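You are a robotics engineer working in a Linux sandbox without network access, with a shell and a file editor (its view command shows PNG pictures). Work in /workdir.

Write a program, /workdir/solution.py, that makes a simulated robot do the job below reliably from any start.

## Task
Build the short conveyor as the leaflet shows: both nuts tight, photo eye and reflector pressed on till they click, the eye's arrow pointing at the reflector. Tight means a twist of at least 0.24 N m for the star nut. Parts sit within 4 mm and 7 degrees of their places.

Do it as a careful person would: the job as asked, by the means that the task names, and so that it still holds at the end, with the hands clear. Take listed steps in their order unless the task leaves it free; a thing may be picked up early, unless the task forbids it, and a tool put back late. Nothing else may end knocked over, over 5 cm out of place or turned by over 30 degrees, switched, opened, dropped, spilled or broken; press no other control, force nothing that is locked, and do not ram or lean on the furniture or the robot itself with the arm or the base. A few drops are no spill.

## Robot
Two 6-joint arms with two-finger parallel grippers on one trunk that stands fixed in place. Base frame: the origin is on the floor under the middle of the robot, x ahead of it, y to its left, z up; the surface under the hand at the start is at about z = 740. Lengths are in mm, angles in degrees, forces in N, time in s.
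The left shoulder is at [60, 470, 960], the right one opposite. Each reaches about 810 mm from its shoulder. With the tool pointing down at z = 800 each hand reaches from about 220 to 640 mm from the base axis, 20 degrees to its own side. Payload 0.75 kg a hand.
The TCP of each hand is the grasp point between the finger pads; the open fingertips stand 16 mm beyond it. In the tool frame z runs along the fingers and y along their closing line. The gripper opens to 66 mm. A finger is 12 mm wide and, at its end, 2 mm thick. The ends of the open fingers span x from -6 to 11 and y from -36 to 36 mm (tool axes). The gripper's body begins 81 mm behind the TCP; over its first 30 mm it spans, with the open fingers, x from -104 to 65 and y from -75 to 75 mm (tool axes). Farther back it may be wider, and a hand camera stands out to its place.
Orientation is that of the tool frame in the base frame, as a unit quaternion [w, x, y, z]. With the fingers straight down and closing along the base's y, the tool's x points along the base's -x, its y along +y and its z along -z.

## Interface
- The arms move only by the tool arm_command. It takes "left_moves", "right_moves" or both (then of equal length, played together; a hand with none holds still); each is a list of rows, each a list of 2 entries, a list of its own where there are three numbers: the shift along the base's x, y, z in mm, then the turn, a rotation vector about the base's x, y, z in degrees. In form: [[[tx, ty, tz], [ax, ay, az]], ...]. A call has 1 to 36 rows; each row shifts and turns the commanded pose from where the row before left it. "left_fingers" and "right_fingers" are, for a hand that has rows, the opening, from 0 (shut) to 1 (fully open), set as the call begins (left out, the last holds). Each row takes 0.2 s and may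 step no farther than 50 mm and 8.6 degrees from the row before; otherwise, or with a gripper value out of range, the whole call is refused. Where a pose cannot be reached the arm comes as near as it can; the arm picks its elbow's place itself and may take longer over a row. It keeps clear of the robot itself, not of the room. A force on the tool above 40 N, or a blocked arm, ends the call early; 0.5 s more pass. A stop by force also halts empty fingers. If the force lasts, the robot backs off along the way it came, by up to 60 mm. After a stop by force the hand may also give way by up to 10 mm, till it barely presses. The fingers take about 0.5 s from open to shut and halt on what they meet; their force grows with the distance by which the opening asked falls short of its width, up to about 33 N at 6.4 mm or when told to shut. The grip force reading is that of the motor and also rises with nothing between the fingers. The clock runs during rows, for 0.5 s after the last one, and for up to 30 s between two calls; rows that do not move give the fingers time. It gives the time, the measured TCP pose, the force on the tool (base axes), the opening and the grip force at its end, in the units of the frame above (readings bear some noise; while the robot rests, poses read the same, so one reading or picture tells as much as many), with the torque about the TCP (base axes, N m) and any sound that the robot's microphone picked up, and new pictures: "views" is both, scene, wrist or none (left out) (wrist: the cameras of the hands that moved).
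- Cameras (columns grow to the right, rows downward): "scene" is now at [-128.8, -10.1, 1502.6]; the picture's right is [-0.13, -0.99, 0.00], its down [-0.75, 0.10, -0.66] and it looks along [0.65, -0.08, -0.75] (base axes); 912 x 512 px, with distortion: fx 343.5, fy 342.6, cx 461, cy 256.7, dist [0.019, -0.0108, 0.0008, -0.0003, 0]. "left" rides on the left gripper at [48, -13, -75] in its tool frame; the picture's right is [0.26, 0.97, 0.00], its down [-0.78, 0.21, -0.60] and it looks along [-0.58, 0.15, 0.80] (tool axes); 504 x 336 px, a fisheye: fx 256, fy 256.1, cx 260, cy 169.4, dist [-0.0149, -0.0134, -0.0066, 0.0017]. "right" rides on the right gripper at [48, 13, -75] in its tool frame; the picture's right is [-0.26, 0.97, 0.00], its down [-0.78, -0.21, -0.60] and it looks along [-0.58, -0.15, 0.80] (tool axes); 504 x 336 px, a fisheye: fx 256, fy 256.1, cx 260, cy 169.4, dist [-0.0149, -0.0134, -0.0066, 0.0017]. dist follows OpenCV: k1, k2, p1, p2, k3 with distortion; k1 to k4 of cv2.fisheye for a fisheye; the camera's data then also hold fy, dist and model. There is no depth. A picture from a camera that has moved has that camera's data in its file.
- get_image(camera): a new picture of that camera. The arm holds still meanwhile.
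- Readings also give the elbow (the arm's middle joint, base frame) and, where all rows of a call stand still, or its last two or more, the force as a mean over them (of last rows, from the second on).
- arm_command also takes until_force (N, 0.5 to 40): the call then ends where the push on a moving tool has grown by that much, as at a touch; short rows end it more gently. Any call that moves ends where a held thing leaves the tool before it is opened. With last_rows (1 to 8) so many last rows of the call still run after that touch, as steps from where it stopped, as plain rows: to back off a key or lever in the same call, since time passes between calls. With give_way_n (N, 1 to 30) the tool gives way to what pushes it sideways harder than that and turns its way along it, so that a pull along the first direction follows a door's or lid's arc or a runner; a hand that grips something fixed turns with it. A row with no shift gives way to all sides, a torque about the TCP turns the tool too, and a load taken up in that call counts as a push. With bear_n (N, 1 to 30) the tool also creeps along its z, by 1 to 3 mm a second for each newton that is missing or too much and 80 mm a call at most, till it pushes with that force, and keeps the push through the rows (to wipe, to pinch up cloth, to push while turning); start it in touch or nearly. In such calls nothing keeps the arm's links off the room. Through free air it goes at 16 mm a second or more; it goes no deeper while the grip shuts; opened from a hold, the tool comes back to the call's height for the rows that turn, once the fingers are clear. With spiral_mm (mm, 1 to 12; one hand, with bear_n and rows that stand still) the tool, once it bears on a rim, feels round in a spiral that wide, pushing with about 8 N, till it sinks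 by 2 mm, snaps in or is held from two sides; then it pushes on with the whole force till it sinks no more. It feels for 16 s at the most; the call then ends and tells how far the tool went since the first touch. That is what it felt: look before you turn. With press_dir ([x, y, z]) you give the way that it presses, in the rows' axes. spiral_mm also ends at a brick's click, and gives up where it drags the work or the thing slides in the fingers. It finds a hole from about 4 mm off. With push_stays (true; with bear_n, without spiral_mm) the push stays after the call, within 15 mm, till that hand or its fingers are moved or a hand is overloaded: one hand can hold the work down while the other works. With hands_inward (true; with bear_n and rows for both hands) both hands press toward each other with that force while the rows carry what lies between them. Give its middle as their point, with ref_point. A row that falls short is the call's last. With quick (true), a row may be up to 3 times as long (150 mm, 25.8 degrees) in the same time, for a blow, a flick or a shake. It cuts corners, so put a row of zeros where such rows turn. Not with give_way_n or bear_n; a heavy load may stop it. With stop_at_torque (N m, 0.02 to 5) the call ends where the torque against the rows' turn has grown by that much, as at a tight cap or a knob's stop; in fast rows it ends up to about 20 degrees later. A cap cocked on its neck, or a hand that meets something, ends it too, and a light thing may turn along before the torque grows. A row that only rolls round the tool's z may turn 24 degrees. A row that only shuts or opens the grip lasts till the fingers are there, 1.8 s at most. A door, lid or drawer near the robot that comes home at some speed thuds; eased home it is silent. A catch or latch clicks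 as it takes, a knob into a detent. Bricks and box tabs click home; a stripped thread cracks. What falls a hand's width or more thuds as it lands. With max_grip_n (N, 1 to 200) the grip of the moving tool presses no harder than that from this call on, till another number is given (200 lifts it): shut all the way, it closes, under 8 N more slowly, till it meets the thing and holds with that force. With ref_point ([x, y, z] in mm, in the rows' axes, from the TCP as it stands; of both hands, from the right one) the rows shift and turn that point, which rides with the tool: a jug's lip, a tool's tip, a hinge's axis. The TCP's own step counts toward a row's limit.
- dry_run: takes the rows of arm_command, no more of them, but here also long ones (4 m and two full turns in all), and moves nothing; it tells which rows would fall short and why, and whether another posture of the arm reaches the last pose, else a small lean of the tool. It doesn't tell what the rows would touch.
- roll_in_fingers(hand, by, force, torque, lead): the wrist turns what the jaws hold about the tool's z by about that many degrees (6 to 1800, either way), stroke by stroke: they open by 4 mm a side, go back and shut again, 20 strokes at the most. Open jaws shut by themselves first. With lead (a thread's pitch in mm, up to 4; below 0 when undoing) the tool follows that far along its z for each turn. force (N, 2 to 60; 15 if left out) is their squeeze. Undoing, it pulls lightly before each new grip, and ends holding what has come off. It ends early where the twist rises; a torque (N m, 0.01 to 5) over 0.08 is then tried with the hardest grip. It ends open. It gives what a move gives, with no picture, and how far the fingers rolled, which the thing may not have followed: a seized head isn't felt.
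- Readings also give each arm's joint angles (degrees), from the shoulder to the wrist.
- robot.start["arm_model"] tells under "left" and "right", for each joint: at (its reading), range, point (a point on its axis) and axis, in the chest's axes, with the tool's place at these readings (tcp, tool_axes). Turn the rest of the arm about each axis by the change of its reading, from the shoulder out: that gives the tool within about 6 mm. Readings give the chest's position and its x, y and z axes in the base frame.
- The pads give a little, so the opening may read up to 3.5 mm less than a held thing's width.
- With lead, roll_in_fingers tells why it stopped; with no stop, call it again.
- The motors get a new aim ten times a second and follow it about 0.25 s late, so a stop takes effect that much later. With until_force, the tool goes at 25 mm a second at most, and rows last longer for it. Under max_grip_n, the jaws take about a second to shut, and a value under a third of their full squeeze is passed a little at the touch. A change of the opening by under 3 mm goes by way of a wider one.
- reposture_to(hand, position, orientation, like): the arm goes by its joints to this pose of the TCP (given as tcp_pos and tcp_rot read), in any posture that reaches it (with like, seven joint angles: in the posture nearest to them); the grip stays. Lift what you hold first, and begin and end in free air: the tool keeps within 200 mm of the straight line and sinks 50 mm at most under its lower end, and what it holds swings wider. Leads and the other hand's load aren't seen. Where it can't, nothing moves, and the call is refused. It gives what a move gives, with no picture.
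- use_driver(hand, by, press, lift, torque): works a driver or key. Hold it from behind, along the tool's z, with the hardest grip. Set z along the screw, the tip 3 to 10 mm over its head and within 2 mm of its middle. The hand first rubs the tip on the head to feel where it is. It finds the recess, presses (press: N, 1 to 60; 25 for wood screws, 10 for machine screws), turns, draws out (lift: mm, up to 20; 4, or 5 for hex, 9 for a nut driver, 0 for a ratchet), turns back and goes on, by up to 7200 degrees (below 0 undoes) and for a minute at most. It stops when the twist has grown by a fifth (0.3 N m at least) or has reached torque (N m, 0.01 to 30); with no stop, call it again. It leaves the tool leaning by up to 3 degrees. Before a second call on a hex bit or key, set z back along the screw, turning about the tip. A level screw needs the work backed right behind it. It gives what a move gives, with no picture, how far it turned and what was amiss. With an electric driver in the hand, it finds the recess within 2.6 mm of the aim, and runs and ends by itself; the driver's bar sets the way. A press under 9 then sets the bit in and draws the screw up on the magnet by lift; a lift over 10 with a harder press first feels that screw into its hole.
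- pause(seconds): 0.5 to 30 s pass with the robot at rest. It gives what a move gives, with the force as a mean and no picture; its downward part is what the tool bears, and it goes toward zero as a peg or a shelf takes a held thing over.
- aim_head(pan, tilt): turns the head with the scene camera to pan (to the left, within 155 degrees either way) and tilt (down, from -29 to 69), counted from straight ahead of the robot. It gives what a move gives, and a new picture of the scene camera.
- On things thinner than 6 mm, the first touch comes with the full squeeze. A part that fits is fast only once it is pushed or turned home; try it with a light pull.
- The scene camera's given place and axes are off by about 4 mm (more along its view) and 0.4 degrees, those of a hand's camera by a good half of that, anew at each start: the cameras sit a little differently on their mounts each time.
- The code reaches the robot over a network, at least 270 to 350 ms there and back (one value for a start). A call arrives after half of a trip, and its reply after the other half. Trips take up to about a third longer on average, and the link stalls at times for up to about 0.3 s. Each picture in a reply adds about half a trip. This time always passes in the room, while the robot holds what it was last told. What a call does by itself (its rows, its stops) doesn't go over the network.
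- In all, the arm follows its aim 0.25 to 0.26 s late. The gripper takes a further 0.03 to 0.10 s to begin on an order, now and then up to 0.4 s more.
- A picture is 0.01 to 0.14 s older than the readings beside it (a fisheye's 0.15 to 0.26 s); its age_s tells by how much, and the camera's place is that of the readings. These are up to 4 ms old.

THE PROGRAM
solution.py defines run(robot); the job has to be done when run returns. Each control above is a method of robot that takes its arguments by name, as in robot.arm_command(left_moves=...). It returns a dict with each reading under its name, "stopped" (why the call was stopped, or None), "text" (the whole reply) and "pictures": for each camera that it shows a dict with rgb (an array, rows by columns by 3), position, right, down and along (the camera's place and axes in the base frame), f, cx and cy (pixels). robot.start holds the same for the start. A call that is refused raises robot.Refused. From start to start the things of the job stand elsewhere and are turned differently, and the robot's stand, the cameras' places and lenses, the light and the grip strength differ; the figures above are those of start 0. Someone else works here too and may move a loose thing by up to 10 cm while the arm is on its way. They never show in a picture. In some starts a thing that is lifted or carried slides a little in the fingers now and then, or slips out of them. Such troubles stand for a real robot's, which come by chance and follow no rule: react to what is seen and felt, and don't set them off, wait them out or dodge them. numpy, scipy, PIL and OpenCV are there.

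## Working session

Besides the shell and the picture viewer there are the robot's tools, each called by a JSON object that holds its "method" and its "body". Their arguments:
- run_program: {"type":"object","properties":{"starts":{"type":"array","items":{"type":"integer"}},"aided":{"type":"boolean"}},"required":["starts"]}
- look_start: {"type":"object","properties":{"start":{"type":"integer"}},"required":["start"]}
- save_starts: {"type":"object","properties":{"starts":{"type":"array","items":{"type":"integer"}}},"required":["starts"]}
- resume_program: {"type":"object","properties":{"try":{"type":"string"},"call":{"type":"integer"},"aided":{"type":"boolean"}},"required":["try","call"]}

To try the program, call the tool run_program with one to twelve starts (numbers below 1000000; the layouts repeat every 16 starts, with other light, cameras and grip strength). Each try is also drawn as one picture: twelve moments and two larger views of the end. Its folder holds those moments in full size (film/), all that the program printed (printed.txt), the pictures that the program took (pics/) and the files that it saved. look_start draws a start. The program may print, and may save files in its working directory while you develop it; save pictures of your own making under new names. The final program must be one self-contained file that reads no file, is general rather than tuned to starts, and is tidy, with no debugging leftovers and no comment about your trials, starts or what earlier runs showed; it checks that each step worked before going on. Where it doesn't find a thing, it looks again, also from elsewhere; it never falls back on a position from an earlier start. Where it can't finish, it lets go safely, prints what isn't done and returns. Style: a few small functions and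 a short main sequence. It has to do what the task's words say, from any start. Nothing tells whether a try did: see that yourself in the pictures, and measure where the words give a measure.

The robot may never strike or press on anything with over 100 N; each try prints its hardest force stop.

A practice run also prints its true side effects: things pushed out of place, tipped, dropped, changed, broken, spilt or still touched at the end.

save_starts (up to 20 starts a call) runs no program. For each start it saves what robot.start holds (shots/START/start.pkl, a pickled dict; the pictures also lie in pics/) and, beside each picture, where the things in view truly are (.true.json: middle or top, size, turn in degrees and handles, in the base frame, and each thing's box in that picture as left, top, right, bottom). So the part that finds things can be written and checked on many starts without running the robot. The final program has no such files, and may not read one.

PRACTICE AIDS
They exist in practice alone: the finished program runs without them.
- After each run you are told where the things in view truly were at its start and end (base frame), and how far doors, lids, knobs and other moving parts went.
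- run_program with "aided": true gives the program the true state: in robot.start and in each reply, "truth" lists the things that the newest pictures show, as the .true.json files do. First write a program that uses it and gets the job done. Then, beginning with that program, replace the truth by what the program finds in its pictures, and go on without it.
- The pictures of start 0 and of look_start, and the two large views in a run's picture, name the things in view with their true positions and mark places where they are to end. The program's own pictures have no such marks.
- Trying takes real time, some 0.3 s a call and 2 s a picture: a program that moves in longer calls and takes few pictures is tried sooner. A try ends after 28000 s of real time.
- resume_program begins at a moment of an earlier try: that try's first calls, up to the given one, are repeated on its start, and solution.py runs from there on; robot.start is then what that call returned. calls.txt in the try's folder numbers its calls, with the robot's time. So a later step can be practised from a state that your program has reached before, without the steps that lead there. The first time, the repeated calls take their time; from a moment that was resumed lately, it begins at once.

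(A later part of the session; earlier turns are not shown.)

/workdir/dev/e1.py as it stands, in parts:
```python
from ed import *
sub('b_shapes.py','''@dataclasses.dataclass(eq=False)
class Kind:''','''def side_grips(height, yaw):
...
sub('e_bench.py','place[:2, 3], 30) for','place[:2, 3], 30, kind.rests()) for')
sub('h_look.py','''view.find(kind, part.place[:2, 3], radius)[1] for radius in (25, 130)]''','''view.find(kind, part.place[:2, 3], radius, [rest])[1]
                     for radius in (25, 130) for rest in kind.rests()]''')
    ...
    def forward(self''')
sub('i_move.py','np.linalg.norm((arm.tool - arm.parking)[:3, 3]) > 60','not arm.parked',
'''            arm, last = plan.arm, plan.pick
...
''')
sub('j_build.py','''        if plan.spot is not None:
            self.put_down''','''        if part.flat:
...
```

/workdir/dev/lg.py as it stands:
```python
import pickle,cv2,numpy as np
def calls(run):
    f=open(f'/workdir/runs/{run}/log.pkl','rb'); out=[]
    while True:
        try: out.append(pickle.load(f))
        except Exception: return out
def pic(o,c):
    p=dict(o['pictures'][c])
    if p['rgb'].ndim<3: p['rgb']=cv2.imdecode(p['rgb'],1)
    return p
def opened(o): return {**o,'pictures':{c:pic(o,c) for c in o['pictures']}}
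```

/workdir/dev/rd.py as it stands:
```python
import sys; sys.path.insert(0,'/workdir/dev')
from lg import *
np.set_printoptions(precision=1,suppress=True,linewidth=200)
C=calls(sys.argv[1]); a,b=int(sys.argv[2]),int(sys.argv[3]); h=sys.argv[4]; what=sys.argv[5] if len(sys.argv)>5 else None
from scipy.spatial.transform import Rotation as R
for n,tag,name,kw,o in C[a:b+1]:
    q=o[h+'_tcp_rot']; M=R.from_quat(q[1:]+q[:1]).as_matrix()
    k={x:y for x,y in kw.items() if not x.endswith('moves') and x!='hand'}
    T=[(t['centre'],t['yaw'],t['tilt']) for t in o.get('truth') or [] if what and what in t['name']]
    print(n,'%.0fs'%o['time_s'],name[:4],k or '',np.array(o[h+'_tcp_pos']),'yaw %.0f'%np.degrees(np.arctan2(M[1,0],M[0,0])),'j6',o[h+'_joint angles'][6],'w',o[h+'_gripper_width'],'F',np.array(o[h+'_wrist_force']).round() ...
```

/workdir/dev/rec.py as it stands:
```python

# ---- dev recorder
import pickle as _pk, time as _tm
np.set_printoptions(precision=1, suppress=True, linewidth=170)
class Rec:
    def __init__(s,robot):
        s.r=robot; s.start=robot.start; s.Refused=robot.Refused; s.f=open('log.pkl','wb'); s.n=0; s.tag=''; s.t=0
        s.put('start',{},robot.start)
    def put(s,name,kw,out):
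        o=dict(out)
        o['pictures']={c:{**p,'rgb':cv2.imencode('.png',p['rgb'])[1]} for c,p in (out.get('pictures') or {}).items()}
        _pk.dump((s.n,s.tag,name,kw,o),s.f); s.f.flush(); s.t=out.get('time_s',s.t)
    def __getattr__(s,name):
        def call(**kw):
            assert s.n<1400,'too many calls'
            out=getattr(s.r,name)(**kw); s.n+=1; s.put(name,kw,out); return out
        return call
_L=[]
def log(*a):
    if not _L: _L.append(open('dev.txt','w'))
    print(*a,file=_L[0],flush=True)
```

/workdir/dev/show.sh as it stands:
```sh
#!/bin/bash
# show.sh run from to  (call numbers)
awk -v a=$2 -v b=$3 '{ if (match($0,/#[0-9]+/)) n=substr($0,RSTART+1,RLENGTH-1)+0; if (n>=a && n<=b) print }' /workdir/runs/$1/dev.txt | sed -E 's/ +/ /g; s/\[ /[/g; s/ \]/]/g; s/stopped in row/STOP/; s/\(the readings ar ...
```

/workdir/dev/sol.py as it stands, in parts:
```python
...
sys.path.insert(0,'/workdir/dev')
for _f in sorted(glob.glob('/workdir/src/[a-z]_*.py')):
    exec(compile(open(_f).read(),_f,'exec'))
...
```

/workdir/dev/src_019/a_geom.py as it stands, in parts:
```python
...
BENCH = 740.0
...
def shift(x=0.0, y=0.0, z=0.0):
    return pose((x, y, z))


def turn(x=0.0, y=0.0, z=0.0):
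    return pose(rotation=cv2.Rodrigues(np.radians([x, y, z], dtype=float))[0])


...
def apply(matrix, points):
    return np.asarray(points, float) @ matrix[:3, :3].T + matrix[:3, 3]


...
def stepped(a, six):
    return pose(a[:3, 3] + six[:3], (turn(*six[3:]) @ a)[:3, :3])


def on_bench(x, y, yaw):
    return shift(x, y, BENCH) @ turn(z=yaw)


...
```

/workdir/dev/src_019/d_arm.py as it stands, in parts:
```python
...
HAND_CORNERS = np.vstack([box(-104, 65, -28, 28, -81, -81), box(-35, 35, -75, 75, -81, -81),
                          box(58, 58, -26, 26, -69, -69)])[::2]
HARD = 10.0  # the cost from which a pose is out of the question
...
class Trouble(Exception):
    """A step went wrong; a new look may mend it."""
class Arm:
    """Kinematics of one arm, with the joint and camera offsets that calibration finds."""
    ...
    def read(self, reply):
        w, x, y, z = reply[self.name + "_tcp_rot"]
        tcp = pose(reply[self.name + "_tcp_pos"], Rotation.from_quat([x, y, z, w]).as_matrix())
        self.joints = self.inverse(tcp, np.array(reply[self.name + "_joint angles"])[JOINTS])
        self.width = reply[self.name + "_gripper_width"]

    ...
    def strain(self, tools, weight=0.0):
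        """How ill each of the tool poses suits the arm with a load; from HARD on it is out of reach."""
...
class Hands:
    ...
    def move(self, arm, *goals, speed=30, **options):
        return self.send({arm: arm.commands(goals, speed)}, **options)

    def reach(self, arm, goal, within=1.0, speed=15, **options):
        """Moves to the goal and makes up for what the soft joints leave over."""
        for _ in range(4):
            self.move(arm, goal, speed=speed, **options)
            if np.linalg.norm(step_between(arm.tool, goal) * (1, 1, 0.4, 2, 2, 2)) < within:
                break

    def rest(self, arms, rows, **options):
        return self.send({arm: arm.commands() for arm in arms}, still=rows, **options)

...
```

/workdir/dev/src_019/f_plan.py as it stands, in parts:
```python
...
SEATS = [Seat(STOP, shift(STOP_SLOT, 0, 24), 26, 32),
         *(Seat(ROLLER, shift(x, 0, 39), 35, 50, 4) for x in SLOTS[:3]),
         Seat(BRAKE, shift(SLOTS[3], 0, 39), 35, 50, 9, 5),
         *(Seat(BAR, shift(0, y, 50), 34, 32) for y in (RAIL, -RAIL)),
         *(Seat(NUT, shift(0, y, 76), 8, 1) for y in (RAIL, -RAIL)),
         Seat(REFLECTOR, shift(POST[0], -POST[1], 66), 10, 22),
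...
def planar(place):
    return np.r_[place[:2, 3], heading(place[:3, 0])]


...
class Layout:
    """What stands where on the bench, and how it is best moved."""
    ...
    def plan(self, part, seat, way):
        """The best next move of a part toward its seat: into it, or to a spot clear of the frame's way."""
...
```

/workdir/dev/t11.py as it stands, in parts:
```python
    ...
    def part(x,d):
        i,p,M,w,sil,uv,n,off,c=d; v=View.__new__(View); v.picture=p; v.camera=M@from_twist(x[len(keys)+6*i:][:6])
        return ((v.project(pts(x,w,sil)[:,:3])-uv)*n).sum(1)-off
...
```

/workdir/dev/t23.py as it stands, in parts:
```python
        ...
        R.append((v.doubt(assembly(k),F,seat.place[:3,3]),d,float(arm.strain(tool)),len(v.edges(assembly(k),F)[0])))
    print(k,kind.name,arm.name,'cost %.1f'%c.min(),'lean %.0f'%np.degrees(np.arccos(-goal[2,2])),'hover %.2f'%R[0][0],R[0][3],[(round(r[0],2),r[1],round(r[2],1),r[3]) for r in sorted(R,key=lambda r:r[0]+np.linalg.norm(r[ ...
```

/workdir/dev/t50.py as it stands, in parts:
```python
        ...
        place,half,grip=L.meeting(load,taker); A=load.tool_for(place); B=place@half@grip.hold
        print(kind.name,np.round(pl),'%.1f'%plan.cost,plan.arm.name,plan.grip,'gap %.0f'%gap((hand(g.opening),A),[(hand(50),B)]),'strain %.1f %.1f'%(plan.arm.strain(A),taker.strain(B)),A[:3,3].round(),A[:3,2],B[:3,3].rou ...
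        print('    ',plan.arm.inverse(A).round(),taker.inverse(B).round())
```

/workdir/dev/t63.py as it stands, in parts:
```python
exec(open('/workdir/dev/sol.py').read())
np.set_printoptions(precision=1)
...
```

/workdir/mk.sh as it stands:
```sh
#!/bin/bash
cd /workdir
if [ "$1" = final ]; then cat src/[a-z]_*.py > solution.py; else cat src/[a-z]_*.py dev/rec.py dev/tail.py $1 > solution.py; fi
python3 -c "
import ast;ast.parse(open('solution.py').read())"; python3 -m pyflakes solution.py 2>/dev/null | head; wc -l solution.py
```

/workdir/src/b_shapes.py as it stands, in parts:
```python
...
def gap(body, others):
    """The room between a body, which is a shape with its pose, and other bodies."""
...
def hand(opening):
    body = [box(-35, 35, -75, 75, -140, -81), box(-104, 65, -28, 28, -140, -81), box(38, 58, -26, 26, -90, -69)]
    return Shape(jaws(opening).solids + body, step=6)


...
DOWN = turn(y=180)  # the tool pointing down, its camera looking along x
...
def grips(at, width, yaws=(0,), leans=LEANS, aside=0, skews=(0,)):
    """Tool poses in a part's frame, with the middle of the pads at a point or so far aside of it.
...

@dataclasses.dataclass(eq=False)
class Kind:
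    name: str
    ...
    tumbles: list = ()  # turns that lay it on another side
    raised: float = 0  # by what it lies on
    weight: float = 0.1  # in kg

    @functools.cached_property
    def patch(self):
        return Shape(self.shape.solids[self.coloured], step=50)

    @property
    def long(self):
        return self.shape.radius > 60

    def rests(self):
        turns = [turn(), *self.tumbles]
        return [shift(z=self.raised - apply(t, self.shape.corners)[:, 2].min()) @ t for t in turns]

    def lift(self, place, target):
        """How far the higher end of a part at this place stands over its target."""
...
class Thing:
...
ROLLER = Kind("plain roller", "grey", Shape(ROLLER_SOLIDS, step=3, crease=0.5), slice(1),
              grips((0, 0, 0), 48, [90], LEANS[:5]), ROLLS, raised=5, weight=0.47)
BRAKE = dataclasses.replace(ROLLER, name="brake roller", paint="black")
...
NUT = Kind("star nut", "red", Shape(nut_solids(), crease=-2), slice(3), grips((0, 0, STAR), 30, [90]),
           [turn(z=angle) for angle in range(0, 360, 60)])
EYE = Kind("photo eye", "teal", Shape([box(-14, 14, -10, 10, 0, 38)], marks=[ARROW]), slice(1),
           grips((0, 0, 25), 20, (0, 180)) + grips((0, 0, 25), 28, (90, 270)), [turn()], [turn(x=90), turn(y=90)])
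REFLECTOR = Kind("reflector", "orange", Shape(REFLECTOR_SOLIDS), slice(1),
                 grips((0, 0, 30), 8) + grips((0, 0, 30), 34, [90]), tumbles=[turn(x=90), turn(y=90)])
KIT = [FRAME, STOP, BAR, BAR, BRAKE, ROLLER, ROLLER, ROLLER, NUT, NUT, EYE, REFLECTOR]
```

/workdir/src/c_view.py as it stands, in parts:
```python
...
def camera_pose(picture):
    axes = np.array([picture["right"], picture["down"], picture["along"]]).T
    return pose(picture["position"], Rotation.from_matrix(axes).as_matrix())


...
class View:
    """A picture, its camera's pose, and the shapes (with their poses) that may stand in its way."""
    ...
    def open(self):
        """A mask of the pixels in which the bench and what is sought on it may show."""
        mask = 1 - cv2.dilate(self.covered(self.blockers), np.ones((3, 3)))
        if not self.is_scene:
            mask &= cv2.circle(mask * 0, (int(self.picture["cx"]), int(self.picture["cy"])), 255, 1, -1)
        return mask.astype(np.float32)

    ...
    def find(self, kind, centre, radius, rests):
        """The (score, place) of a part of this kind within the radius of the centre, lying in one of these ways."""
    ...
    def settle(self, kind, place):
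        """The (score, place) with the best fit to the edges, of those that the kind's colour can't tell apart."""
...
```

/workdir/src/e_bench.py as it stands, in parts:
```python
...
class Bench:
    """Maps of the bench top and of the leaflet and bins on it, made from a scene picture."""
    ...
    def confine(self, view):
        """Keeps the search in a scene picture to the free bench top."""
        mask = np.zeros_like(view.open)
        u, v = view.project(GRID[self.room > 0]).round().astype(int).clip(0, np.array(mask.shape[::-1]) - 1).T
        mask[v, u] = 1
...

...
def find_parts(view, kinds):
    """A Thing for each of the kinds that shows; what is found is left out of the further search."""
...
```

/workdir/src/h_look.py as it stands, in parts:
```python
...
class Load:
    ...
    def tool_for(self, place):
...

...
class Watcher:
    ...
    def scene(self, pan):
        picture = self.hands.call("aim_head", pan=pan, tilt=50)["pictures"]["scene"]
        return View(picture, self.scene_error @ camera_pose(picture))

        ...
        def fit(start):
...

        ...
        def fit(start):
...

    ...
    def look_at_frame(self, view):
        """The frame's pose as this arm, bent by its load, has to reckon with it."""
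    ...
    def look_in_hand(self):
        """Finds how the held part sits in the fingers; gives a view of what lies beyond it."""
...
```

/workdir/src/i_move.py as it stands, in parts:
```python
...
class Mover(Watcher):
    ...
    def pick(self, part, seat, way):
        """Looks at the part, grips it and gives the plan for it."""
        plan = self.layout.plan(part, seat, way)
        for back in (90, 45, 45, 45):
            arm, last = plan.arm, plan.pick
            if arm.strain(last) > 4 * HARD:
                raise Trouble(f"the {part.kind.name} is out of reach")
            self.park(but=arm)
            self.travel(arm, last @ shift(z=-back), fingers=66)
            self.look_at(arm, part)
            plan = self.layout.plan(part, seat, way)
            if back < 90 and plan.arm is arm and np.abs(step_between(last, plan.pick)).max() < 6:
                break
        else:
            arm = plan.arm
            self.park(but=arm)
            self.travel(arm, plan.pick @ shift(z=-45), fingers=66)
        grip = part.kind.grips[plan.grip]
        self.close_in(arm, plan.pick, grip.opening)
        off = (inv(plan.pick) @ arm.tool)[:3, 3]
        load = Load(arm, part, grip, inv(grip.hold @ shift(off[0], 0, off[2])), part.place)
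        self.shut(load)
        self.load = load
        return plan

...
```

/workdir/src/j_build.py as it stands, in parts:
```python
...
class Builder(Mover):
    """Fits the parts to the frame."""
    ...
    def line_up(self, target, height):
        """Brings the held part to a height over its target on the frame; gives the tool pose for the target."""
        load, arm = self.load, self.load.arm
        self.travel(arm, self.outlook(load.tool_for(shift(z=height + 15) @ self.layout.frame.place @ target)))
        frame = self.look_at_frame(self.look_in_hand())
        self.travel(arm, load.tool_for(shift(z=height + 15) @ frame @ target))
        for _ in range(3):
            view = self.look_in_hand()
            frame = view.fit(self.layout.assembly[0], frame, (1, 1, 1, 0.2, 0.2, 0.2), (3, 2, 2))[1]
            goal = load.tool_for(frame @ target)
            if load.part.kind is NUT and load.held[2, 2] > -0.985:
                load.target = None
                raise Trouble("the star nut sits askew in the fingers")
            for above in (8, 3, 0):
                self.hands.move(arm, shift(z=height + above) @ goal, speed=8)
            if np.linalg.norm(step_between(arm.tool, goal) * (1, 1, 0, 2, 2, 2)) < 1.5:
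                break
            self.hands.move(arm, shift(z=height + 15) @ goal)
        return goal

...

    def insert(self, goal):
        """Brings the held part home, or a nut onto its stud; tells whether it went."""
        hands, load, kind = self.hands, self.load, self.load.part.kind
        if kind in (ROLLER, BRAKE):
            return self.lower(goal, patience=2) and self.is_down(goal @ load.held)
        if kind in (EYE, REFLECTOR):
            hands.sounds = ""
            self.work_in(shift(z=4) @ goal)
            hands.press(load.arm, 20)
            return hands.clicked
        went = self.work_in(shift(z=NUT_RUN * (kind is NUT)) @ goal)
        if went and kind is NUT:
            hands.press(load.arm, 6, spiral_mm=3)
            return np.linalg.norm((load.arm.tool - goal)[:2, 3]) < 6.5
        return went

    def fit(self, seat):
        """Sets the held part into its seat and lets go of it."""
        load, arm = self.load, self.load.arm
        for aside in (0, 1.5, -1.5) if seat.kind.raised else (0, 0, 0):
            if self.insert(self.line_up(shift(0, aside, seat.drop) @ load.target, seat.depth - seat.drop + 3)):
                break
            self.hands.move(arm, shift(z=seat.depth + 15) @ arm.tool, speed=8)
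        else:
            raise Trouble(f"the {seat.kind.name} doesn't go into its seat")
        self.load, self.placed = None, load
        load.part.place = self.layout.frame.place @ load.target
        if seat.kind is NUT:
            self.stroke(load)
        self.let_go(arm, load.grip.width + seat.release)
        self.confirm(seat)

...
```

```bash
cd /workdir && cat > dev/t64.py <<'E'
import sys,re,glob; sys.path.insert(0,'/workdir/dev')
from lg import *
tot=[0,0]
for f in sorted(glob.glob('/workdir/runs/'+sys.argv[1]+'_start*/log.pkl')):
    run=f.split('/')[-2]; L=open(f'/workdir/runs/{run}/dev.txt').read(); C=calls(run); last=None
    for x,y,a,ok,b in re.findall(r'>line_up #\d+ t\d+ \[ *(-?(?:114|38))\. +(\S+) +4[38]\..*?>insert #(\d+).*?<insert (\w+).*?#(\d+)',L,re.S):
        a,b,x=int(a),int(b),int(x); out=[]
        for n in range(a,b+(ok=='True')):
            T=C[n][4]['truth']; F=[t for t in T if 'frame' in t['name']]
            if not F: continue
            F=F[0]; c,s=np.cos(np.radians(F['yaw'])),np.sin(np.radians(F['yaw']))
            rel=lambda t:(np.array([[c,s,0],[-s,c,0],[0,0,1]])@(np.array(t['centre'])-F['centre']))-(x,0,0)
            R=min((t for t in T if t['name'].endswith('roller')),key=lambda t:np.hypot(*rel(t)[:2])); r=rel(R)
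            out.append('%.0f,%.0f,%.0f'%tuple(r))
        first=x!=last; last=x
        if first: tot[ok=='False']+=1
        if ok=='False' or len(sys.argv)>2: print(run[-3:],x,y,'#%d'%a,ok,' '.join(out))
print(tot)
E
python3 dev/t64.py "0[12][90]"; python3 dev/t64.py 020 1 | grep True | awk '{print $1,$2,$6,$8,$NF}' | paste - - - | column -t
```

```text
100 -114 0. #244 False 0,2,35 1,3,30 -2,2,27 -2,0,23 -2,0,23 -3,0,23
100 -114 0. #259 False -0,1,33 -1,0,24 -1,1,17 -1,1,11 -2,2,12 -2,2,11
100 -114 0. #276 False -0,1,34 -1,1,28 -0,1,20 0,2,14 -1,1,11 -1,1,10
103 -114 0. #253 False 0,3,35 1,5,32 -1,3,27 -1,2,25 -2,5,25
103 -114 0. #267 False 1,4,34 1,4,32 -2,3,27 -3,2,25 -3,2,25
103 114 0. #409 False 1,0,34 -1,3,29 0,1,25 1,1,22 2,1,21 2,1,21
105 -114 0. #249 False 0,2,35 -1,4,31 -2,3,28 -3,3,26
105 38 0. #335 False 1,3,33 1,3,29 0,2,24 0,3,21 1,2,14 1,2,14 1,4,15
107 -38 0. #281 False -0,3,35 -2,5,31 -0,3,26 -0,2,23 1,2,16 1,2,16 1,2,16
107 -38 0. #299 False 1,2,35 -0,3,31 -1,1,26 -1,1,23 -1,1,23
108 38 0. #325 False 0,2,33 -1,2,29 0,2,22 0,2,15 0,2,14 0,2,15
108 114 0. #385 False -1,1,33 -2,2,29 0,0,24 1,0,21 1,0,21
108 114 0. #400 False -1,0,30 -2,1,27 -1,-1,23 -0,-1,20 -0,-1,20
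111 -114 0. #284 False -0,0,35 -0,1,32 -2,-0,28 -1,-1,24 1,-1,23 -0,-1,23
rt8 -38 0. #268 False -1,-1,35 -1,-1,30 -2,-0,22 -3,0,17 0,-0,11 -1,-0,3 -1,-0,2 0,-0,2
124 -114 0. #243 False 1,3,35 0,5,31 -1,6,30 1,3,25 0,5,25 -1,5,25
125 38 0. #442 False -1,2,32 0,3,26 -1,4,20 -1,4,15 -0,5,15 -0,5,15
125 38 1.5 #459 False 0,4,32 1,5,29 0,3,21 0,3,15 0,4,15 -1,4,15
125 38 -1.5 #476 False 0,-1,36 0,-2,27 1,-2,25 1,-3,12 0,-1,11 0,-1,10
126 -114 0. #294 False 0,1,36 -1,2,33 -3,2,31
126 -114 1.5 #305 False 0,2,35 -1,4,33 -3,5,30
126 -38 0. #352 False 5,-11,45 5,-10,38 4,-11,31 4,-10,27 3,-9,25 3,-8,25
126 -38 1.5 #374 False 3,4,41 4,2,33 3,2,24 1,1,18 1,1,11 0,1,9 0,1,8 0,1,7
127 38 0. #319 False -1,1,36 -1,2,30 -2,0,23 -1,-1,16 -1,0,14 -0,1,14
127 38 1.5 #336 False -0,2,32 -1,3,28 -1,2,24 -0,3,17 -0,3,15 -0,3,15
129 -38 0. #239 False -0,2,34 0,5,30 -1,3,24 -1,4,23 -1,4,23
129 -38 1.5 #255 False -0,3,34 -1,5,30 -2,5,25 -1,4,23 -1,4,23
129 114 0. #332 False -0,-1,32 -1,1,28 -0,0,25 2,-0,21 2,-0,21 1,0,21
129 114 1.5 #348 False 0,2,31 0,2,28 1,2,23 2,3,21 2,3,21
130 -38 0. #235 False -1,1,34 -2,3,30 -2,1,24 -4,1,23 -4,3,23
130 -38 1.5 #251 False -1,2,35 -1,6,30 -3,3,24 -4,3,23 -5,5,23
130 114 0. #356 False 0,0,33 -0,2,30 1,2,25 2,1,23 2,1,23
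[72, 19]bash: column: command not found
```

```bash
cd /workdir && dev/show.sh 020_start127 308 328 110 | grep -vE "^ (<look|>look|.outlook|>insert|>lower|>travel)"
```

```text
 . #308 z128 err [-0.9 0.9 -4.6 0.2 0.3 0.] F [-0. 1. -13.] w 47.5 Mz 0.01 
 . #309 z128 err [-1. -0.5 0.7 -0.1 0.2 -0.1] F [16. -24. -6.] w 47.5 Mz 0.01 
 . #310 z98 err [-1.1 0.2 4.2 -0.3 -0.3 0.3] F [3. -3. 2.] w 47.5 Mz 0.02 
 fit 0311_0 0.90 [-0. -0.1 -0.1 -0. 0. 0.]
 T plain roller est-true [-7.4 5.5 0.1] yaw -170.6 true -16 tilt 90 [339. 20. 832.]
 fit 0311_1 0.85 [-0.1 0.1 -0.1 -0. -0. 0.]
 . #312 z90 err [-0.1 0.6 -1.5 0.2 -0.1 0.1] F [-6. 9. -0.] w 47.5 Mz 0.04 
 . #313 z85 err [-1.2 2.8 -3.5 0.5 0.4 0.] F [-5. 6. 0.] w 47.5 Mz 0.04 
 . #314 z82 err [-2.1 3.3 -3.6 0.7 0.5 0.] F [-12. 19. -0.] w 47.5 Mz 0.02 
 . #315 z97 err [-1.3 -0.3 -4.9 0.4 0.2 0.] F [2. -5. -12.] w 47.5 Mz -0.03 
 fit 0316_0 0.89 [0. 0. -0.1 -0. 0. 0.]
 T plain roller est-true [-7. 5.4 1.2] yaw -170.8 true 20 tilt 90 [339. 19. 825.]
 fit 0316_1 0.85 [0.1 -0.3 0.4 -0. -0. 0.]
 . #317 z91 err [0.3 -0.7 0.5 -0.2 -0.2 -0.] F [5. -9. -1.] w 47.5 Mz 0.03 
 . #318 z86 err [1. -1.6 4.1 -0.7 -0.5 -0.1] F [2. -4. 2.] w 47.5 Mz 0.02 
 . #319 z83 err [0.3 -0.6 1.8 -0.3 -0.1 0.2] F [-10. 16. -0.] w 47.5 Mz -0.06 
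 <line_up [333. 25.5 788.8 99.3 0.8]
 . #320 z78 err [1.2 -1.7 1. -0.4 -0.1 -0.2] F [2. -5. 6.] w 47.5 Mz 0.06 
 . #321 z72 err [0.7 0.3 -0.5 0. -0.2 -0.1] F [-3. 3. 3.] w 47.8 Mz -0.07 
 . #322 z64 err [-0.1 1.4 -1. 0.5 0.3 0.1] F [-0. 1. 4.] w 47.5 Mz -0.07 
 . #323 z56 err [0.3 0.5 5.1 0.2 0. 0.1] F [6. -6. 17.] w 47.4 Mz -0.08 
 . #324 z54 err [0.9 -0.5 7.1 -0.4 -0.4 -0.1] F [2. 0. 23.] w 47.4 Mz -0.1 
 <lower False
 <insert False
 . #325 z111 err [-3.5 2.3 -20.1 0.7 0.6 -0.3] F [0. 1. -14.] w 47.4 Mz 0.01 
 >line_up #325 t771 [38. 1.5 43. 0. 0.] 34
 . #326 z136 err [-0.6 -2.2 -0.4 -0. 0.2 -0.2] F [-0. 0. -13.] w 47.4 Mz 0.03 
 . #327 z136 err [1.3 -1.7 8. -0.6 -0.2 -0.1] F [-14. 19. -6.] w 47.4 Mz 0.0 
 . #328 z100 err [-1.5 -2.6 6.5 -1. -0.4 -0.5] F [3. -3. 2.] w 47.4 Mz -0.04 
 fit 0329_0 0.37 [0. -0.1 0.6 -0. -0.1 -0.]
 fit 0329_1 0.47 [-0.3 -0.3 1.1 -0.1 -3.3 0.8]
 fit 0329_2 0.70 [-0.5 0.1 -2.4 -0. -4.8 0.]
 T plain roller est-true [-6.8 4.7 1.6] yaw -171.4 true -78 tilt 104 [339. 16. 838.]
```

```bash
cd /workdir && sed -i "s/print(run\[-3:\],x,y,'#%d'%a,ok,' '.join(out))/print(run[-3:],x,y,'#%d'%a,ok,' '.join(out),R['tilt'])/" dev/t64.py; python3 dev/t64.py "0[12][90]" 1 > /tmp/r.txt; grep False /tmp/r.txt | awk '{printf "%s:%s:%s ",$2,$(NF-1),$NF}'; echo; python3 - <<'E'
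import numpy as np
np.set_printoptions(precision=1,suppress=True)
R=[l.split() for l in open('/tmp/r.txt') if ' 0. ' in l]
for x in ('-114','-38','38','114'):
    A=np.array([[list(map(float,r[k].split(','))) for k in (5,6,7)] for r in R if r[1]==x]); A=A[np.abs(A[:,0,1])<8]
    print(x,len(A),A.mean(0).ravel(),A.std(0).ravel())
E
dev/show.sh 020_start126 482 512 120 | grep -E "T |p #|lift|<insert"; python3 dev/rd.py 020_start126 492 497 right "guide bar" | cut -c1-20,95-230; grep -n "look_at #.*reflector" runs/020_start121/dev.txt | sed -n 3,5p; dev/show.sh 020_start120 48 62 110 | grep -E "T |<pick|put_down|shut"
```

```text
-114:-3,0,23:97 -114:-2,2,11:90 -114:-1,1,10:91 -114:-2,5,25:97 -114:-3,2,25:97 114:2,1,21:97 -114:-3,3,26:96 38:1,4,15:104 -38:1,2,16:103 -38:-1,1,23:97 38:0,2,15:103 114:1,0,21:97 114:-0,-1,20:97 -114:-0,-1,23:84 -38:0,-0,2:87 -114:-1,5,25:97 38:-0,5,15:104 38:-1,4,15:104 38:0,-1,10:91 -114:-3,2,31:92 -114:-3,5,30:93 -38:3,-8,25:83 -38:0,1,7:89 38:-0,1,14:103 38:-0,3,15:104 -38:-1,4,23:98 -38:-1,4,23:97 114:1,0,21:97 114:2,3,21:97 -38:-4,3,23:97 -38:-5,5,23:97 114:2,1,23:97 
-114 30 [ 0.1  1.  34.9  0.2  1.3 28.7 -0.2  1.  22.1] [0.7 1.4 1.2 1.  1.8 2.2 1.3 1.7 4.1]
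-38 25 [ 0.   0.8 34.9 -0.2  1.  28.2 -0.1  1.  20.6] [0.8 1.1 2.9 1.  1.7 3.6 1.2 1.1 4.1]
38 26 [ 0.   0.5 34.2  0.2  0.2 27.   0.4  0.5 19.4] [0.8 1.1 3.4 1.  1.4 4.1 1.  1.3 4.4]
114 25 [ 0.1  0.3 32.9  0.   0.4 26.2  0.3 -0.  18.9] [0.8 0.9 1.  1.  1.2 1.8 0.7 1.5 3.2]
 T guide bar est-true [3. -4.7 0.3] yaw -1.1 true 180 tilt 1 [438. -70. 851.]
 T frame est-true [5.6 -4.4 2.1] yaw 179.3 true -180 tilt 1 [439. 49. 779.]
 T guide bar est-true [4.2 -4.9 1.] yaw -0.8 true -180 tilt 1 [441. -32. 852.]
 p #495 8 {'spiral_mm': 4} z84.8 d [-0.1 0.2 -1.] F [-2.55, 1.09, 11.22] went [-0.2, 0.2, -1.1] STOP 4 (right hand): the
 p #497 8 {'spiral_mm': 4} z84.2 d [-0.9 0.5 -0.5] F [-1.37, -0.29, 11.54] went [-0.4, 0.4, -0.6] STOP 4 (right hand): t
 p #499 8 {'spiral_mm': 4} z83.7 d [0.1 0.1 -0.3] F [-2.54, 0.72, 10.41] went [0.1, 0.1, -0.1] STOP 4 (right hand): the 
 p #501 8 {'spiral_mm': 4} z83.8 d [-0. 0.4 0.1] F [-3.78, -3.14, 11.4] went [0.1, 0.5, 0.0] STOP 4 (right hand): the fo
 p #503 8 {'spiral_mm': 4} z78.0 d [-0.5 -1.8 -5.5] F [0.51, 2.82, 10.6] went [-0.1, -1.6, -5.6] STOP 4 (right hand): it
 p #505 8 {'spiral_mm': 4} z72.3 d [1. 0.1 -5.3] F [-4.56, -6.13, 11.0] went [0.5, 0.4, -0.4] STOP 4 (right hand): the f
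 <insert True
 T frame est-true [-1.8 -9.7 5.7] yaw 178.8 true -180 tilt 1 [439. 49. 779.]
 T guide bar est-true [-4.7 -9.7 5.9] yaw -1.2 true -180 tilt 1 [440. -33. 800.]
492 1118s arm_  [4373.0, 822.0], -180.0, 1), ([560.0, 455.0, 753.0], 1.0, 0)] 
493 1119s arm_  [4372.0, 815.0], -180.0, 1), ([560.0, 455.0, 753.0], 1.0, 0)] 
494 1120s arm_  [437 -32.0, 813.0], -180.0, 2), ([560.0, 455.0, 753.0], 1.0, 0)] 
495 1125s arm_ {'bea-179 j6 64.2 w 19.8 F [3. 6. 5.] Mz 0.08 [([439.0, -32.0, 812.0], -180.0, 4), ([560.0, 455.0, 753.0], 1.0, 0)] 
496 1127s arm_  [437 -32.0, 812.0], -180.0, 4), ([560.0, 455.0, 753.0], 1.0, 0)] 
497 1135s arm_ {'bea-179 j6 64.5 w 19.8 F [ 9. 13.  6.] Mz -0.1 [([439.0, -32.0, 811.0], -180.0, 5), ([560.0, 455.0, 753.0], 1.0, 0)] 
256:    >look_at #134 t382 right reflector[ 306.9 -362.7  750.2 -157.    90. ]
264:    >look_at #138 t392 right reflector[ 310.5 -368.7  749.3 -158.9   90. ]
287:    >look_at #146 t418 right reflector[ 310.5 -368.7  749.3 -158.9   90. ]
 >shut #49 t153 
 <pick plan(0.8 right g38 [371.2 -176.2 773.4 -120.1 0.1] None)
 >put_down #50 t155 [371.2 -176.1 750.4 149.9 39.9]
 T photo eye est-true [-1.5 0.2 0.] yaw 149.8 true 150 tilt 40 [380. -164. 795.]
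 !put_down STOP 1 (right hand): the force on the tool passed its limit at 40 N 
 >put_down #58 t170 [370. -210. 740. 120. 0.]
 T photo eye est-true [-1.3 -0. -0.3] yaw 119.8 true 120 tilt 0 [371. -212. 793.]
```

```bash
cd /workdir && dev/show.sh 020_start121 132 140 120 | grep -E "fit|T |travel"; python3 dev/rd.py 020_start121 135 135 right reflector | cut -c100-; python3 dev/ov.py s=2.2 c=3 crop=150,100,360,290 020_start121 135 139 139_0
```

```text
 fit 0132_0 0.87 [-0.5 0.1 -0.3 0. 0.1 0.1]
 >travel #132 t372 right [266.5 -267.4 816.4 -67. 48.]
 fit 0135_0 0.63 [2.2 -3.1 0.2 -0. -0. -2.]
 fit 0135_12 0.65 [2.5 6.2 -0.5 -0. -0. -2.1]
 T reflector est-true [7.6 -3.2 1.3] yaw -158.9 true 20 tilt 102 [295. -345. 748.]
 >travel #135 t383 right [282.9 -297. 776.3 -69. 60.]
 fit 0139_0 0.54 [-0.9 0.3 0.6 -0. -0. -0.4]
-0.17 [([295.0, -345.0, 748.0], 20.0, 102)] 
```

View /tmp/a.png

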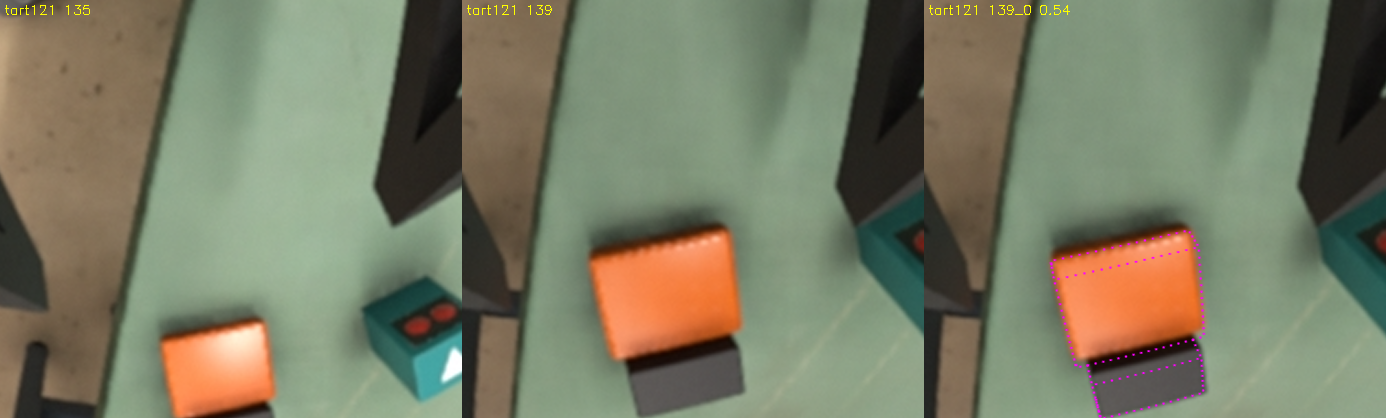

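```bash
cd /workdir && python3 - <<'E'
import sys,re; sys.path.insert(0,'dev')
from lg import *
for s in (123,124,125,126,128):
    run=f'020_start{s}'; C=calls(run); L=open(f'runs/{run}/dev.txt').read()
    for why,n in re.findall(r'!step (TEST drop|stopped in row \d+ \(\w+ hand\): the held).*\n>step #(\d+)',L):
        n=int(n); A=C[n-1][4]['truth']; B=C[n+3][4]['truth']
        new=[(t['name'],t['centre'],t['tilt']) for t in B if not any(u['name']==t['name'] and np.linalg.norm(np.subtract(u['centre'],t['centre']))<5 for u in A)]
        old=[(t['centre']) for t in A if t['centre'][2]>780 and not any(u['name']==t['name'] and np.linalg.norm(np.subtract(u['centre'],t['centre']))<5 for u in B)]
        print(s,n,why[:9],old,'->',new)
E
grep -n -B12 "!step stopped in row . (left hand): the held" runs/020_start12[58]/dev.txt | grep -E "<pick|\. #|>travel" | sed -E 's/ +/ /g' | cut -c14-130
```

```text
123 236 TEST drop [[338.0, 313.0, 852.0]] -> [('plain roller', [341.0, 314.0, 769.0], 90)]
123 320 TEST drop [[497.0, 333.0, 849.0], [812.0, 40.0, 873.0]] -> [('plain roller', [497.0, 333.0, 769.0], 90)]
124 461 TEST drop [[406.0, -312.0, 834.0]] -> [('star nut', [406.0, -312.0, 750.0], 0)]
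124 569 TEST drop [[316.0, 210.0, 837.0]] -> [('star nut', [297.0, 144.0, 756.0], 90)]
125 56 stopped i [[354.0, 131.0, 856.0]] -> [('guide bar', [383.0, 150.0, 750.0], 90)]
125 316 TEST drop [[393.0, -347.0, 852.0]] -> [('end stop', [392.0, -347.0, 770.0], 0)]
125 534 TEST drop [[519.0, 414.0, 850.0]] -> [('brake roller', [511.0, 413.0, 769.0], 90)]
125 577 TEST drop [[602.0, -416.0, 835.0]] -> [('guide bar', [602.0, -416.0, 753.0], 0)]
126 594 TEST drop [[514.0, -313.0, 836.0]] -> [('star nut', [558.0, -218.0, 750.0], 0)]
126 735 TEST drop [[533.0, 516.0, 834.0]] -> [('star nut', [533.0, 516.0, 750.0], 0)]
126 836 TEST drop [[432.0, 397.0, 848.0]] -> [('reflector', [432.0, 397.0, 762.0], 0)]
126 878 TEST drop [[451.0, -297.0, 841.0]] -> [('photo eye', [451.0, -297.0, 759.0], 0)]
128 55 stopped i [] -> []
t125/dev.txt-78- . #52 z25 err [-2.1 2.5 -3.3 0.2 0.4 0.2] F [-8. 10. 5.] w 35.9 Mz 0.0 
t125/dev.txt-79- . #53 z25 err [ 0.4 -0.8 1.2 0.1 -0.3 0.1] F [-2. 4. -9.] w 35.9 Mz 0.03 
t125/dev.txt-81- <pick plan(5.7 left g5 [355.8 131.5 765. 93.8 0.3] [520. 630. 0.])
t125/dev.txt-83- >travel #54 t174 left [520.8 630. 795.2 180. 0. ]
t125/dev.txt-84- . #55 z132 err [-0.1 -0.2 -2.8 0.3 -0.2 -0.1] F [ -1. 2. -10.] w 19.3 Mz -0.02 
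t128/dev.txt-79- . #51 z34 err [ 0.8 -2.5 4.7 -0.8 -0.5 -0.1] F [-5. 12. 4.] w 35.9 Mz -0.05 
t128/dev.txt-80- . #52 z25 err [ 0.3 -0.7 -1.1 -0.2 -0.1 0. ] F [-8. 18. 4.] w 35.9 Mz -0.04 
t128/dev.txt-82- <pick plan(6.6 left g6 [300.5 -44.7 764.6 90.8 10. ] [520. 450. 0.])
t128/dev.txt-84- >travel #53 t171 left [519.2 450. 792.8 180. 10. ]
t128/dev.txt-85- . #54 z113 err [ 0.1 -2.7 0.2 -0. 0.1 -0.5] F [-1. 2. -8.] w 0.0 Mz -0.03 
```

```bash
cd /workdir && cp -r src dev/src_020 && cat > /tmp/e2.py <<'E'
def sub(f,a,b):
    p='/workdir/src/'+f; s=open(p).read(); assert s.count(a)==1,(f,a,s.count(a)); open(p,'w').write(s.replace(a,b))
sub('j_build.py','''            if load.part.kind is NUT and load.held[2, 2] > -0.985:
                load.target = None
                raise Trouble("the star nut sits askew in the fingers")
''','')
sub('j_build.py','''        frame = self.look_at_frame(self.look_in_hand())
''','''        frame = self.look_at_frame(self.look_in_hand())
        if load.askew(frame @ target):
            load.target = None
            raise Trouble(f"the {load.part.kind.name} sits askew in the fingers")
''')
sub('h_look.py','''    @property
    def gripped(self):''','''    def askew(self, place):
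        """Whether it has turned too far in the fingers to be fitted at this place."""
        extra = self.arm.strain(self.tool_for(place)) - self.arm.strain(place @ self.grip.hold)
        return extra > HARD / 2 or self.part.kind is NUT and self.held[2, 2] > -0.985

    @property
    def gripped(self):''')
sub('j_build.py','''    def insert(self, goal):
        """Brings the held part home, or a nut onto its stud; tells whether it went."""
        hands, load, kind = self.hands, self.load, self.load.part.kind
        if kind in (ROLLER, BRAKE):
''','''    def dip_in(self, tool):
        """Takes a roller, whose drum would touch the rails at this tool pose, between them with its near end first."""
        arm, place = self.load.arm, tool @ self.load.held
        away = place[:3, 1] * np.sign(place[:3, 1] @ (place[:3, 3] - arm.shoulder))
        for back, down, tilt in ((1, 0, 7), (3.5, 5, 4), (3.5, 11, 0)):
            step = np.r_[-back * away - (0, 0, down), tilt * np.cross(away, (0, 0, 1))]
            self.hands.move(arm, self.load.tool_for(stepped(place, step)), speed=3)

    def insert(self, seat, goal):
        """Brings the held part home, or a nut onto its stud; tells whether it went."""
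        hands, load, kind = self.hands, self.load, seat.kind
        if kind in (ROLLER, BRAKE):
            self.dip_in(shift(z=seat.depth - seat.drop) @ goal)
''')
sub('j_build.py','''        for aside in (0, 1.5, -1.5) if seat.kind.raised else (0, 0, 0):
            if self.insert(self.line_up(shift(0, aside, seat.drop) @ load.target, seat.depth - seat.drop + 3)):
''','''        for _ in range(3):
            if self.insert(seat, self.line_up(shift(z=seat.drop) @ load.target, seat.depth - seat.drop + 3)):
''')
sub('b_shapes.py','''                 grips((0, 0, 30), 8) + grips((0, 0, 30), 34, [90]), tumbles=[turn(x=90), turn(y=90)])''',
'''                 grips((0, 0, 30), 8) + grips((0, 0, 30), 34, [90]) + grips((0, 0, 26), 34, [90], [48], aside=4),
                 tumbles=[turn(x=102), turn(y=90)])''')
E
python3 /tmp/e2.py && cat > dev/x_top.py <<'E'

_S=int(_os.getcwd().split('start')[-1]); _top={140:[9,10],141:[9,10],142:[9]}.get(_S,[]); _ft=Builder.fit
def _ft2(self,seat):
    if SEATS.index(seat) in _top:
        _top.remove(SEATS.index(seat)); load=self.load; arm=load.arm; spot=on_bench(*planar(load.origin))
        self.hands.rest([arm],3,fingers=load.grip.opening); self.load=None; self.hands.move(arm,shift(z=60)@arm.tool)
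        s=min((1,-1),key=lambda s:arm.strain(spot@turn(z=90-90*s)@shift(z=50)@DOWN)); T=spot@turn(z=90-90*s)
        d=1 if _S%2 else -1
        self.hands.move(arm,T@shift(0,-25*d,100)@DOWN,fingers=0); self.hands.reach(arm,T@shift(0,-25*d,50)@DOWN,2)
        self.hands.move(arm,T@shift(0,14*d,52)@DOWN,speed=6); self.hands.move(arm,T@shift(0,14*d,110)@DOWN)
        raise Trouble('TEST topple')
    return _ft(self,seat)
Builder.fit=_ft2
E
cat > dev/t65.py <<'E'
exec(open('/workdir/dev/sol.py').read())
C=calls('020_start121'); arms=[Arm(h,opened(C[0][4])) for h in('left','right')]
for n in (135,139,147):
    cam,place,P,sc,tag,_=pickle.load(open(f'/workdir/runs/020_start121/ov/{n:04d}_0.pkl','rb'))
    v=View(pic(C[n][4],'right'),cam)
    print([round(v.fit(REFLECTOR.shape,v.settle(REFLECTOR,v.find(REFLECTOR,P[:2,3],25,[r])[1])[1],(5,5,2,.5,.5,4),(8,6,4,3,2,2))[0],2) for r in REFLECTOR.rests()])
p=pic([c for c in C if c[2]=='aim_head'][0][4],'scene'); v=View(p,camera_pose(p)); b=Bench(v); b.confine(v); th=find_parts(v,KIT)
lay=Layout(arms,b,th); lay.frame.place=lay.stand; lay.fitted=9
for kind,seat,xy in ((REFLECTOR,9,(330,400)),(EYE,10,(420,-350))):
  for yaw in range(0,360,60):
    t=Thing(kind,on_bench(*xy,yaw)@kind.rests()[1]); lay.parts=[t]; pl=lay.plan(t,SEATS[seat],[lay.frame.place])
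    print(kind.name,yaw,'%.1f'%pl.cost,pl.arm.name,pl.grip,'lean %.0f'%np.degrees(np.arccos(-pl.pick[2,2])),'strain %.1f'%pl.arm.strain(pl.pick),'gap %.1f'%b.gap((hand(50),pl.pick)),None if pl.spot is None else (planar(pl.spot),'%.1f'%b.gap((hand(50),pl.spot@kind.grips[pl.grip].hold))))
E
python3 dev/t65.py
```

```text
[np.float64(0.32), np.float64(0.25), np.float64(0.34)]
[np.float64(0.24), np.float64(0.22), np.float64(0.23)]
[np.float64(0.23), np.float64(0.26), np.float64(0.22)]
reflector 0 36.3 left 22 lean 54 strain 6.7 gap -1.4 (array([345., 450.,  90.]), '17.9')
reflector 60 43.9 left 21 lean 47 strain 2.5 gap -16.2 (array([420., 450.,   0.]), '35.9')
reflector 120 53.1 left 11 lean 47 strain 8.5 gap -10.7 (array([345., 450.,  90.]), '-7.1')
reflector 180 51.3 left 11 lean 47 strain 6.8 gap -10.7 (array([345., 450.,  90.]), '-7.1')
reflector 240 210.9 left 12 lean 60 strain 182.6 gap -10.8 (array([345., 450.,  90.]), '41.6')
reflector 300 90.8 left 20 lean 60 strain 64.6 gap -77.0 (array([370., 450.,   0.]), '36.5')
photo eye 0 14.9 right 43 lean 35 strain 1.5 gap 1.6 (array([ 445., -390.,  180.]), '25.9')
photo eye 60 14.8 right 43 lean 35 strain 1.5 gap 1.6 (array([ 445., -390.,  180.]), '25.9')
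photo eye 120 14.8 right 43 lean 35 strain 1.4 gap 1.6 (array([ 445., -390.,  180.]), '25.9')
photo eye 180 14.9 right 43 lean 35 strain 1.5 gap 1.6 (array([ 445., -390.,  180.]), '25.9')
photo eye 240 39.0 right 43 lean 35 strain 5.5 gap 1.6 (array([ 445., -390.,  180.]), '25.9')
photo eye 300 159.0 right 43 lean 35 strain 131.1 gap 1.6 (array([ 445., -390.,  180.]), '25.9')
```

```bash
cd /workdir && cat > /tmp/e3.py <<'E'
def sub(f,a,b):
    p='/workdir/src/'+f; s=open(p).read(); assert s.count(a)==1,(f,a,s.count(a)); open(p,'w').write(s.replace(a,b))
sub('b_shapes.py',''' + grips((0, 0, 26), 34, [90], [48], aside=4),''',''' + righting_grips((0, 0, 24), 34),''')
sub('b_shapes.py','''@dataclasses.dataclass(eq=False)
class Kind:''','''def righting_grips(at, width):
    """Grips for a small part that lies on its face; it is set down aslant and drops onto its foot."""
    picks, holds = (grips(at, width, [90], [lean], aside=4) for lean in (60, 46))
    return [hold._replace(pick=pick.pick, cost=3) for pick, hold in zip(picks, holds)]


@dataclasses.dataclass(eq=False)
class Kind:''')
sub('i_move.py','''            if arm.strain(last) > 4 * HARD:
''','''            if arm.strain(last) > 4 * HARD or apply(last, HAND_CORNERS)[:, 2].min() < BENCH:
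''')
E
python3 /tmp/e3.py; sed -i 's/P\[:2,3\],25,/P[:2,3],130,/' dev/t65.py; python3 dev/t65.py | head -9; grep -ho "<pick plan([0-9]*" runs/0[12][90]_*/dev.txt | sed 's/.*(//' | sort -n | uniq -c | tr '\n' ';' | tr -s ' '
```

```text
[np.float64(0.35), np.float64(0.8), np.float64(0.42)]
[np.float64(0.32), np.float64(0.8), np.float64(0.27)]
[np.float64(0.24), np.float64(0.88), np.float64(0.27)]
reflector 0 13.1 left 23 lean 42 strain 2.0 gap 5.1 (array([395., 450.,   0.]), '24.2')
reflector 60 13.0 left 23 lean 42 strain 2.0 gap 5.1 (array([395., 450.,   0.]), '24.2')
reflector 120 13.0 left 23 lean 42 strain 2.0 gap 5.1 (array([395., 450.,   0.]), '24.2')
reflector 180 13.1 left 23 lean 42 strain 2.0 gap 5.1 (array([395., 450.,   0.]), '24.2')
reflector 240 210.9 left 12 lean 60 strain 182.6 gap -10.8 (array([345., 450.,  90.]), '41.6')
reflector 300 82.7 left 22 lean 42 strain 53.8 gap -0.0 (array([345., 450.,  90.]), '23.4')
 61 0; 107 1; 37 2; 21 3; 15 4; 44 5; 38 6; 18 7; 4 8; 9 9; 3 10; 7 11; 30 12; 10 13; 3 14; 7 15; 2 16; 1 17; 3 18; 1 19; 1 24; 1 31; 1 32; 1 33; 1 36; 1 42; 1 45; 1 59; 1 61;
```

```bash
cd /workdir && ./mk.sh dev/x_top.py
```

```text
1856 solution.py
```

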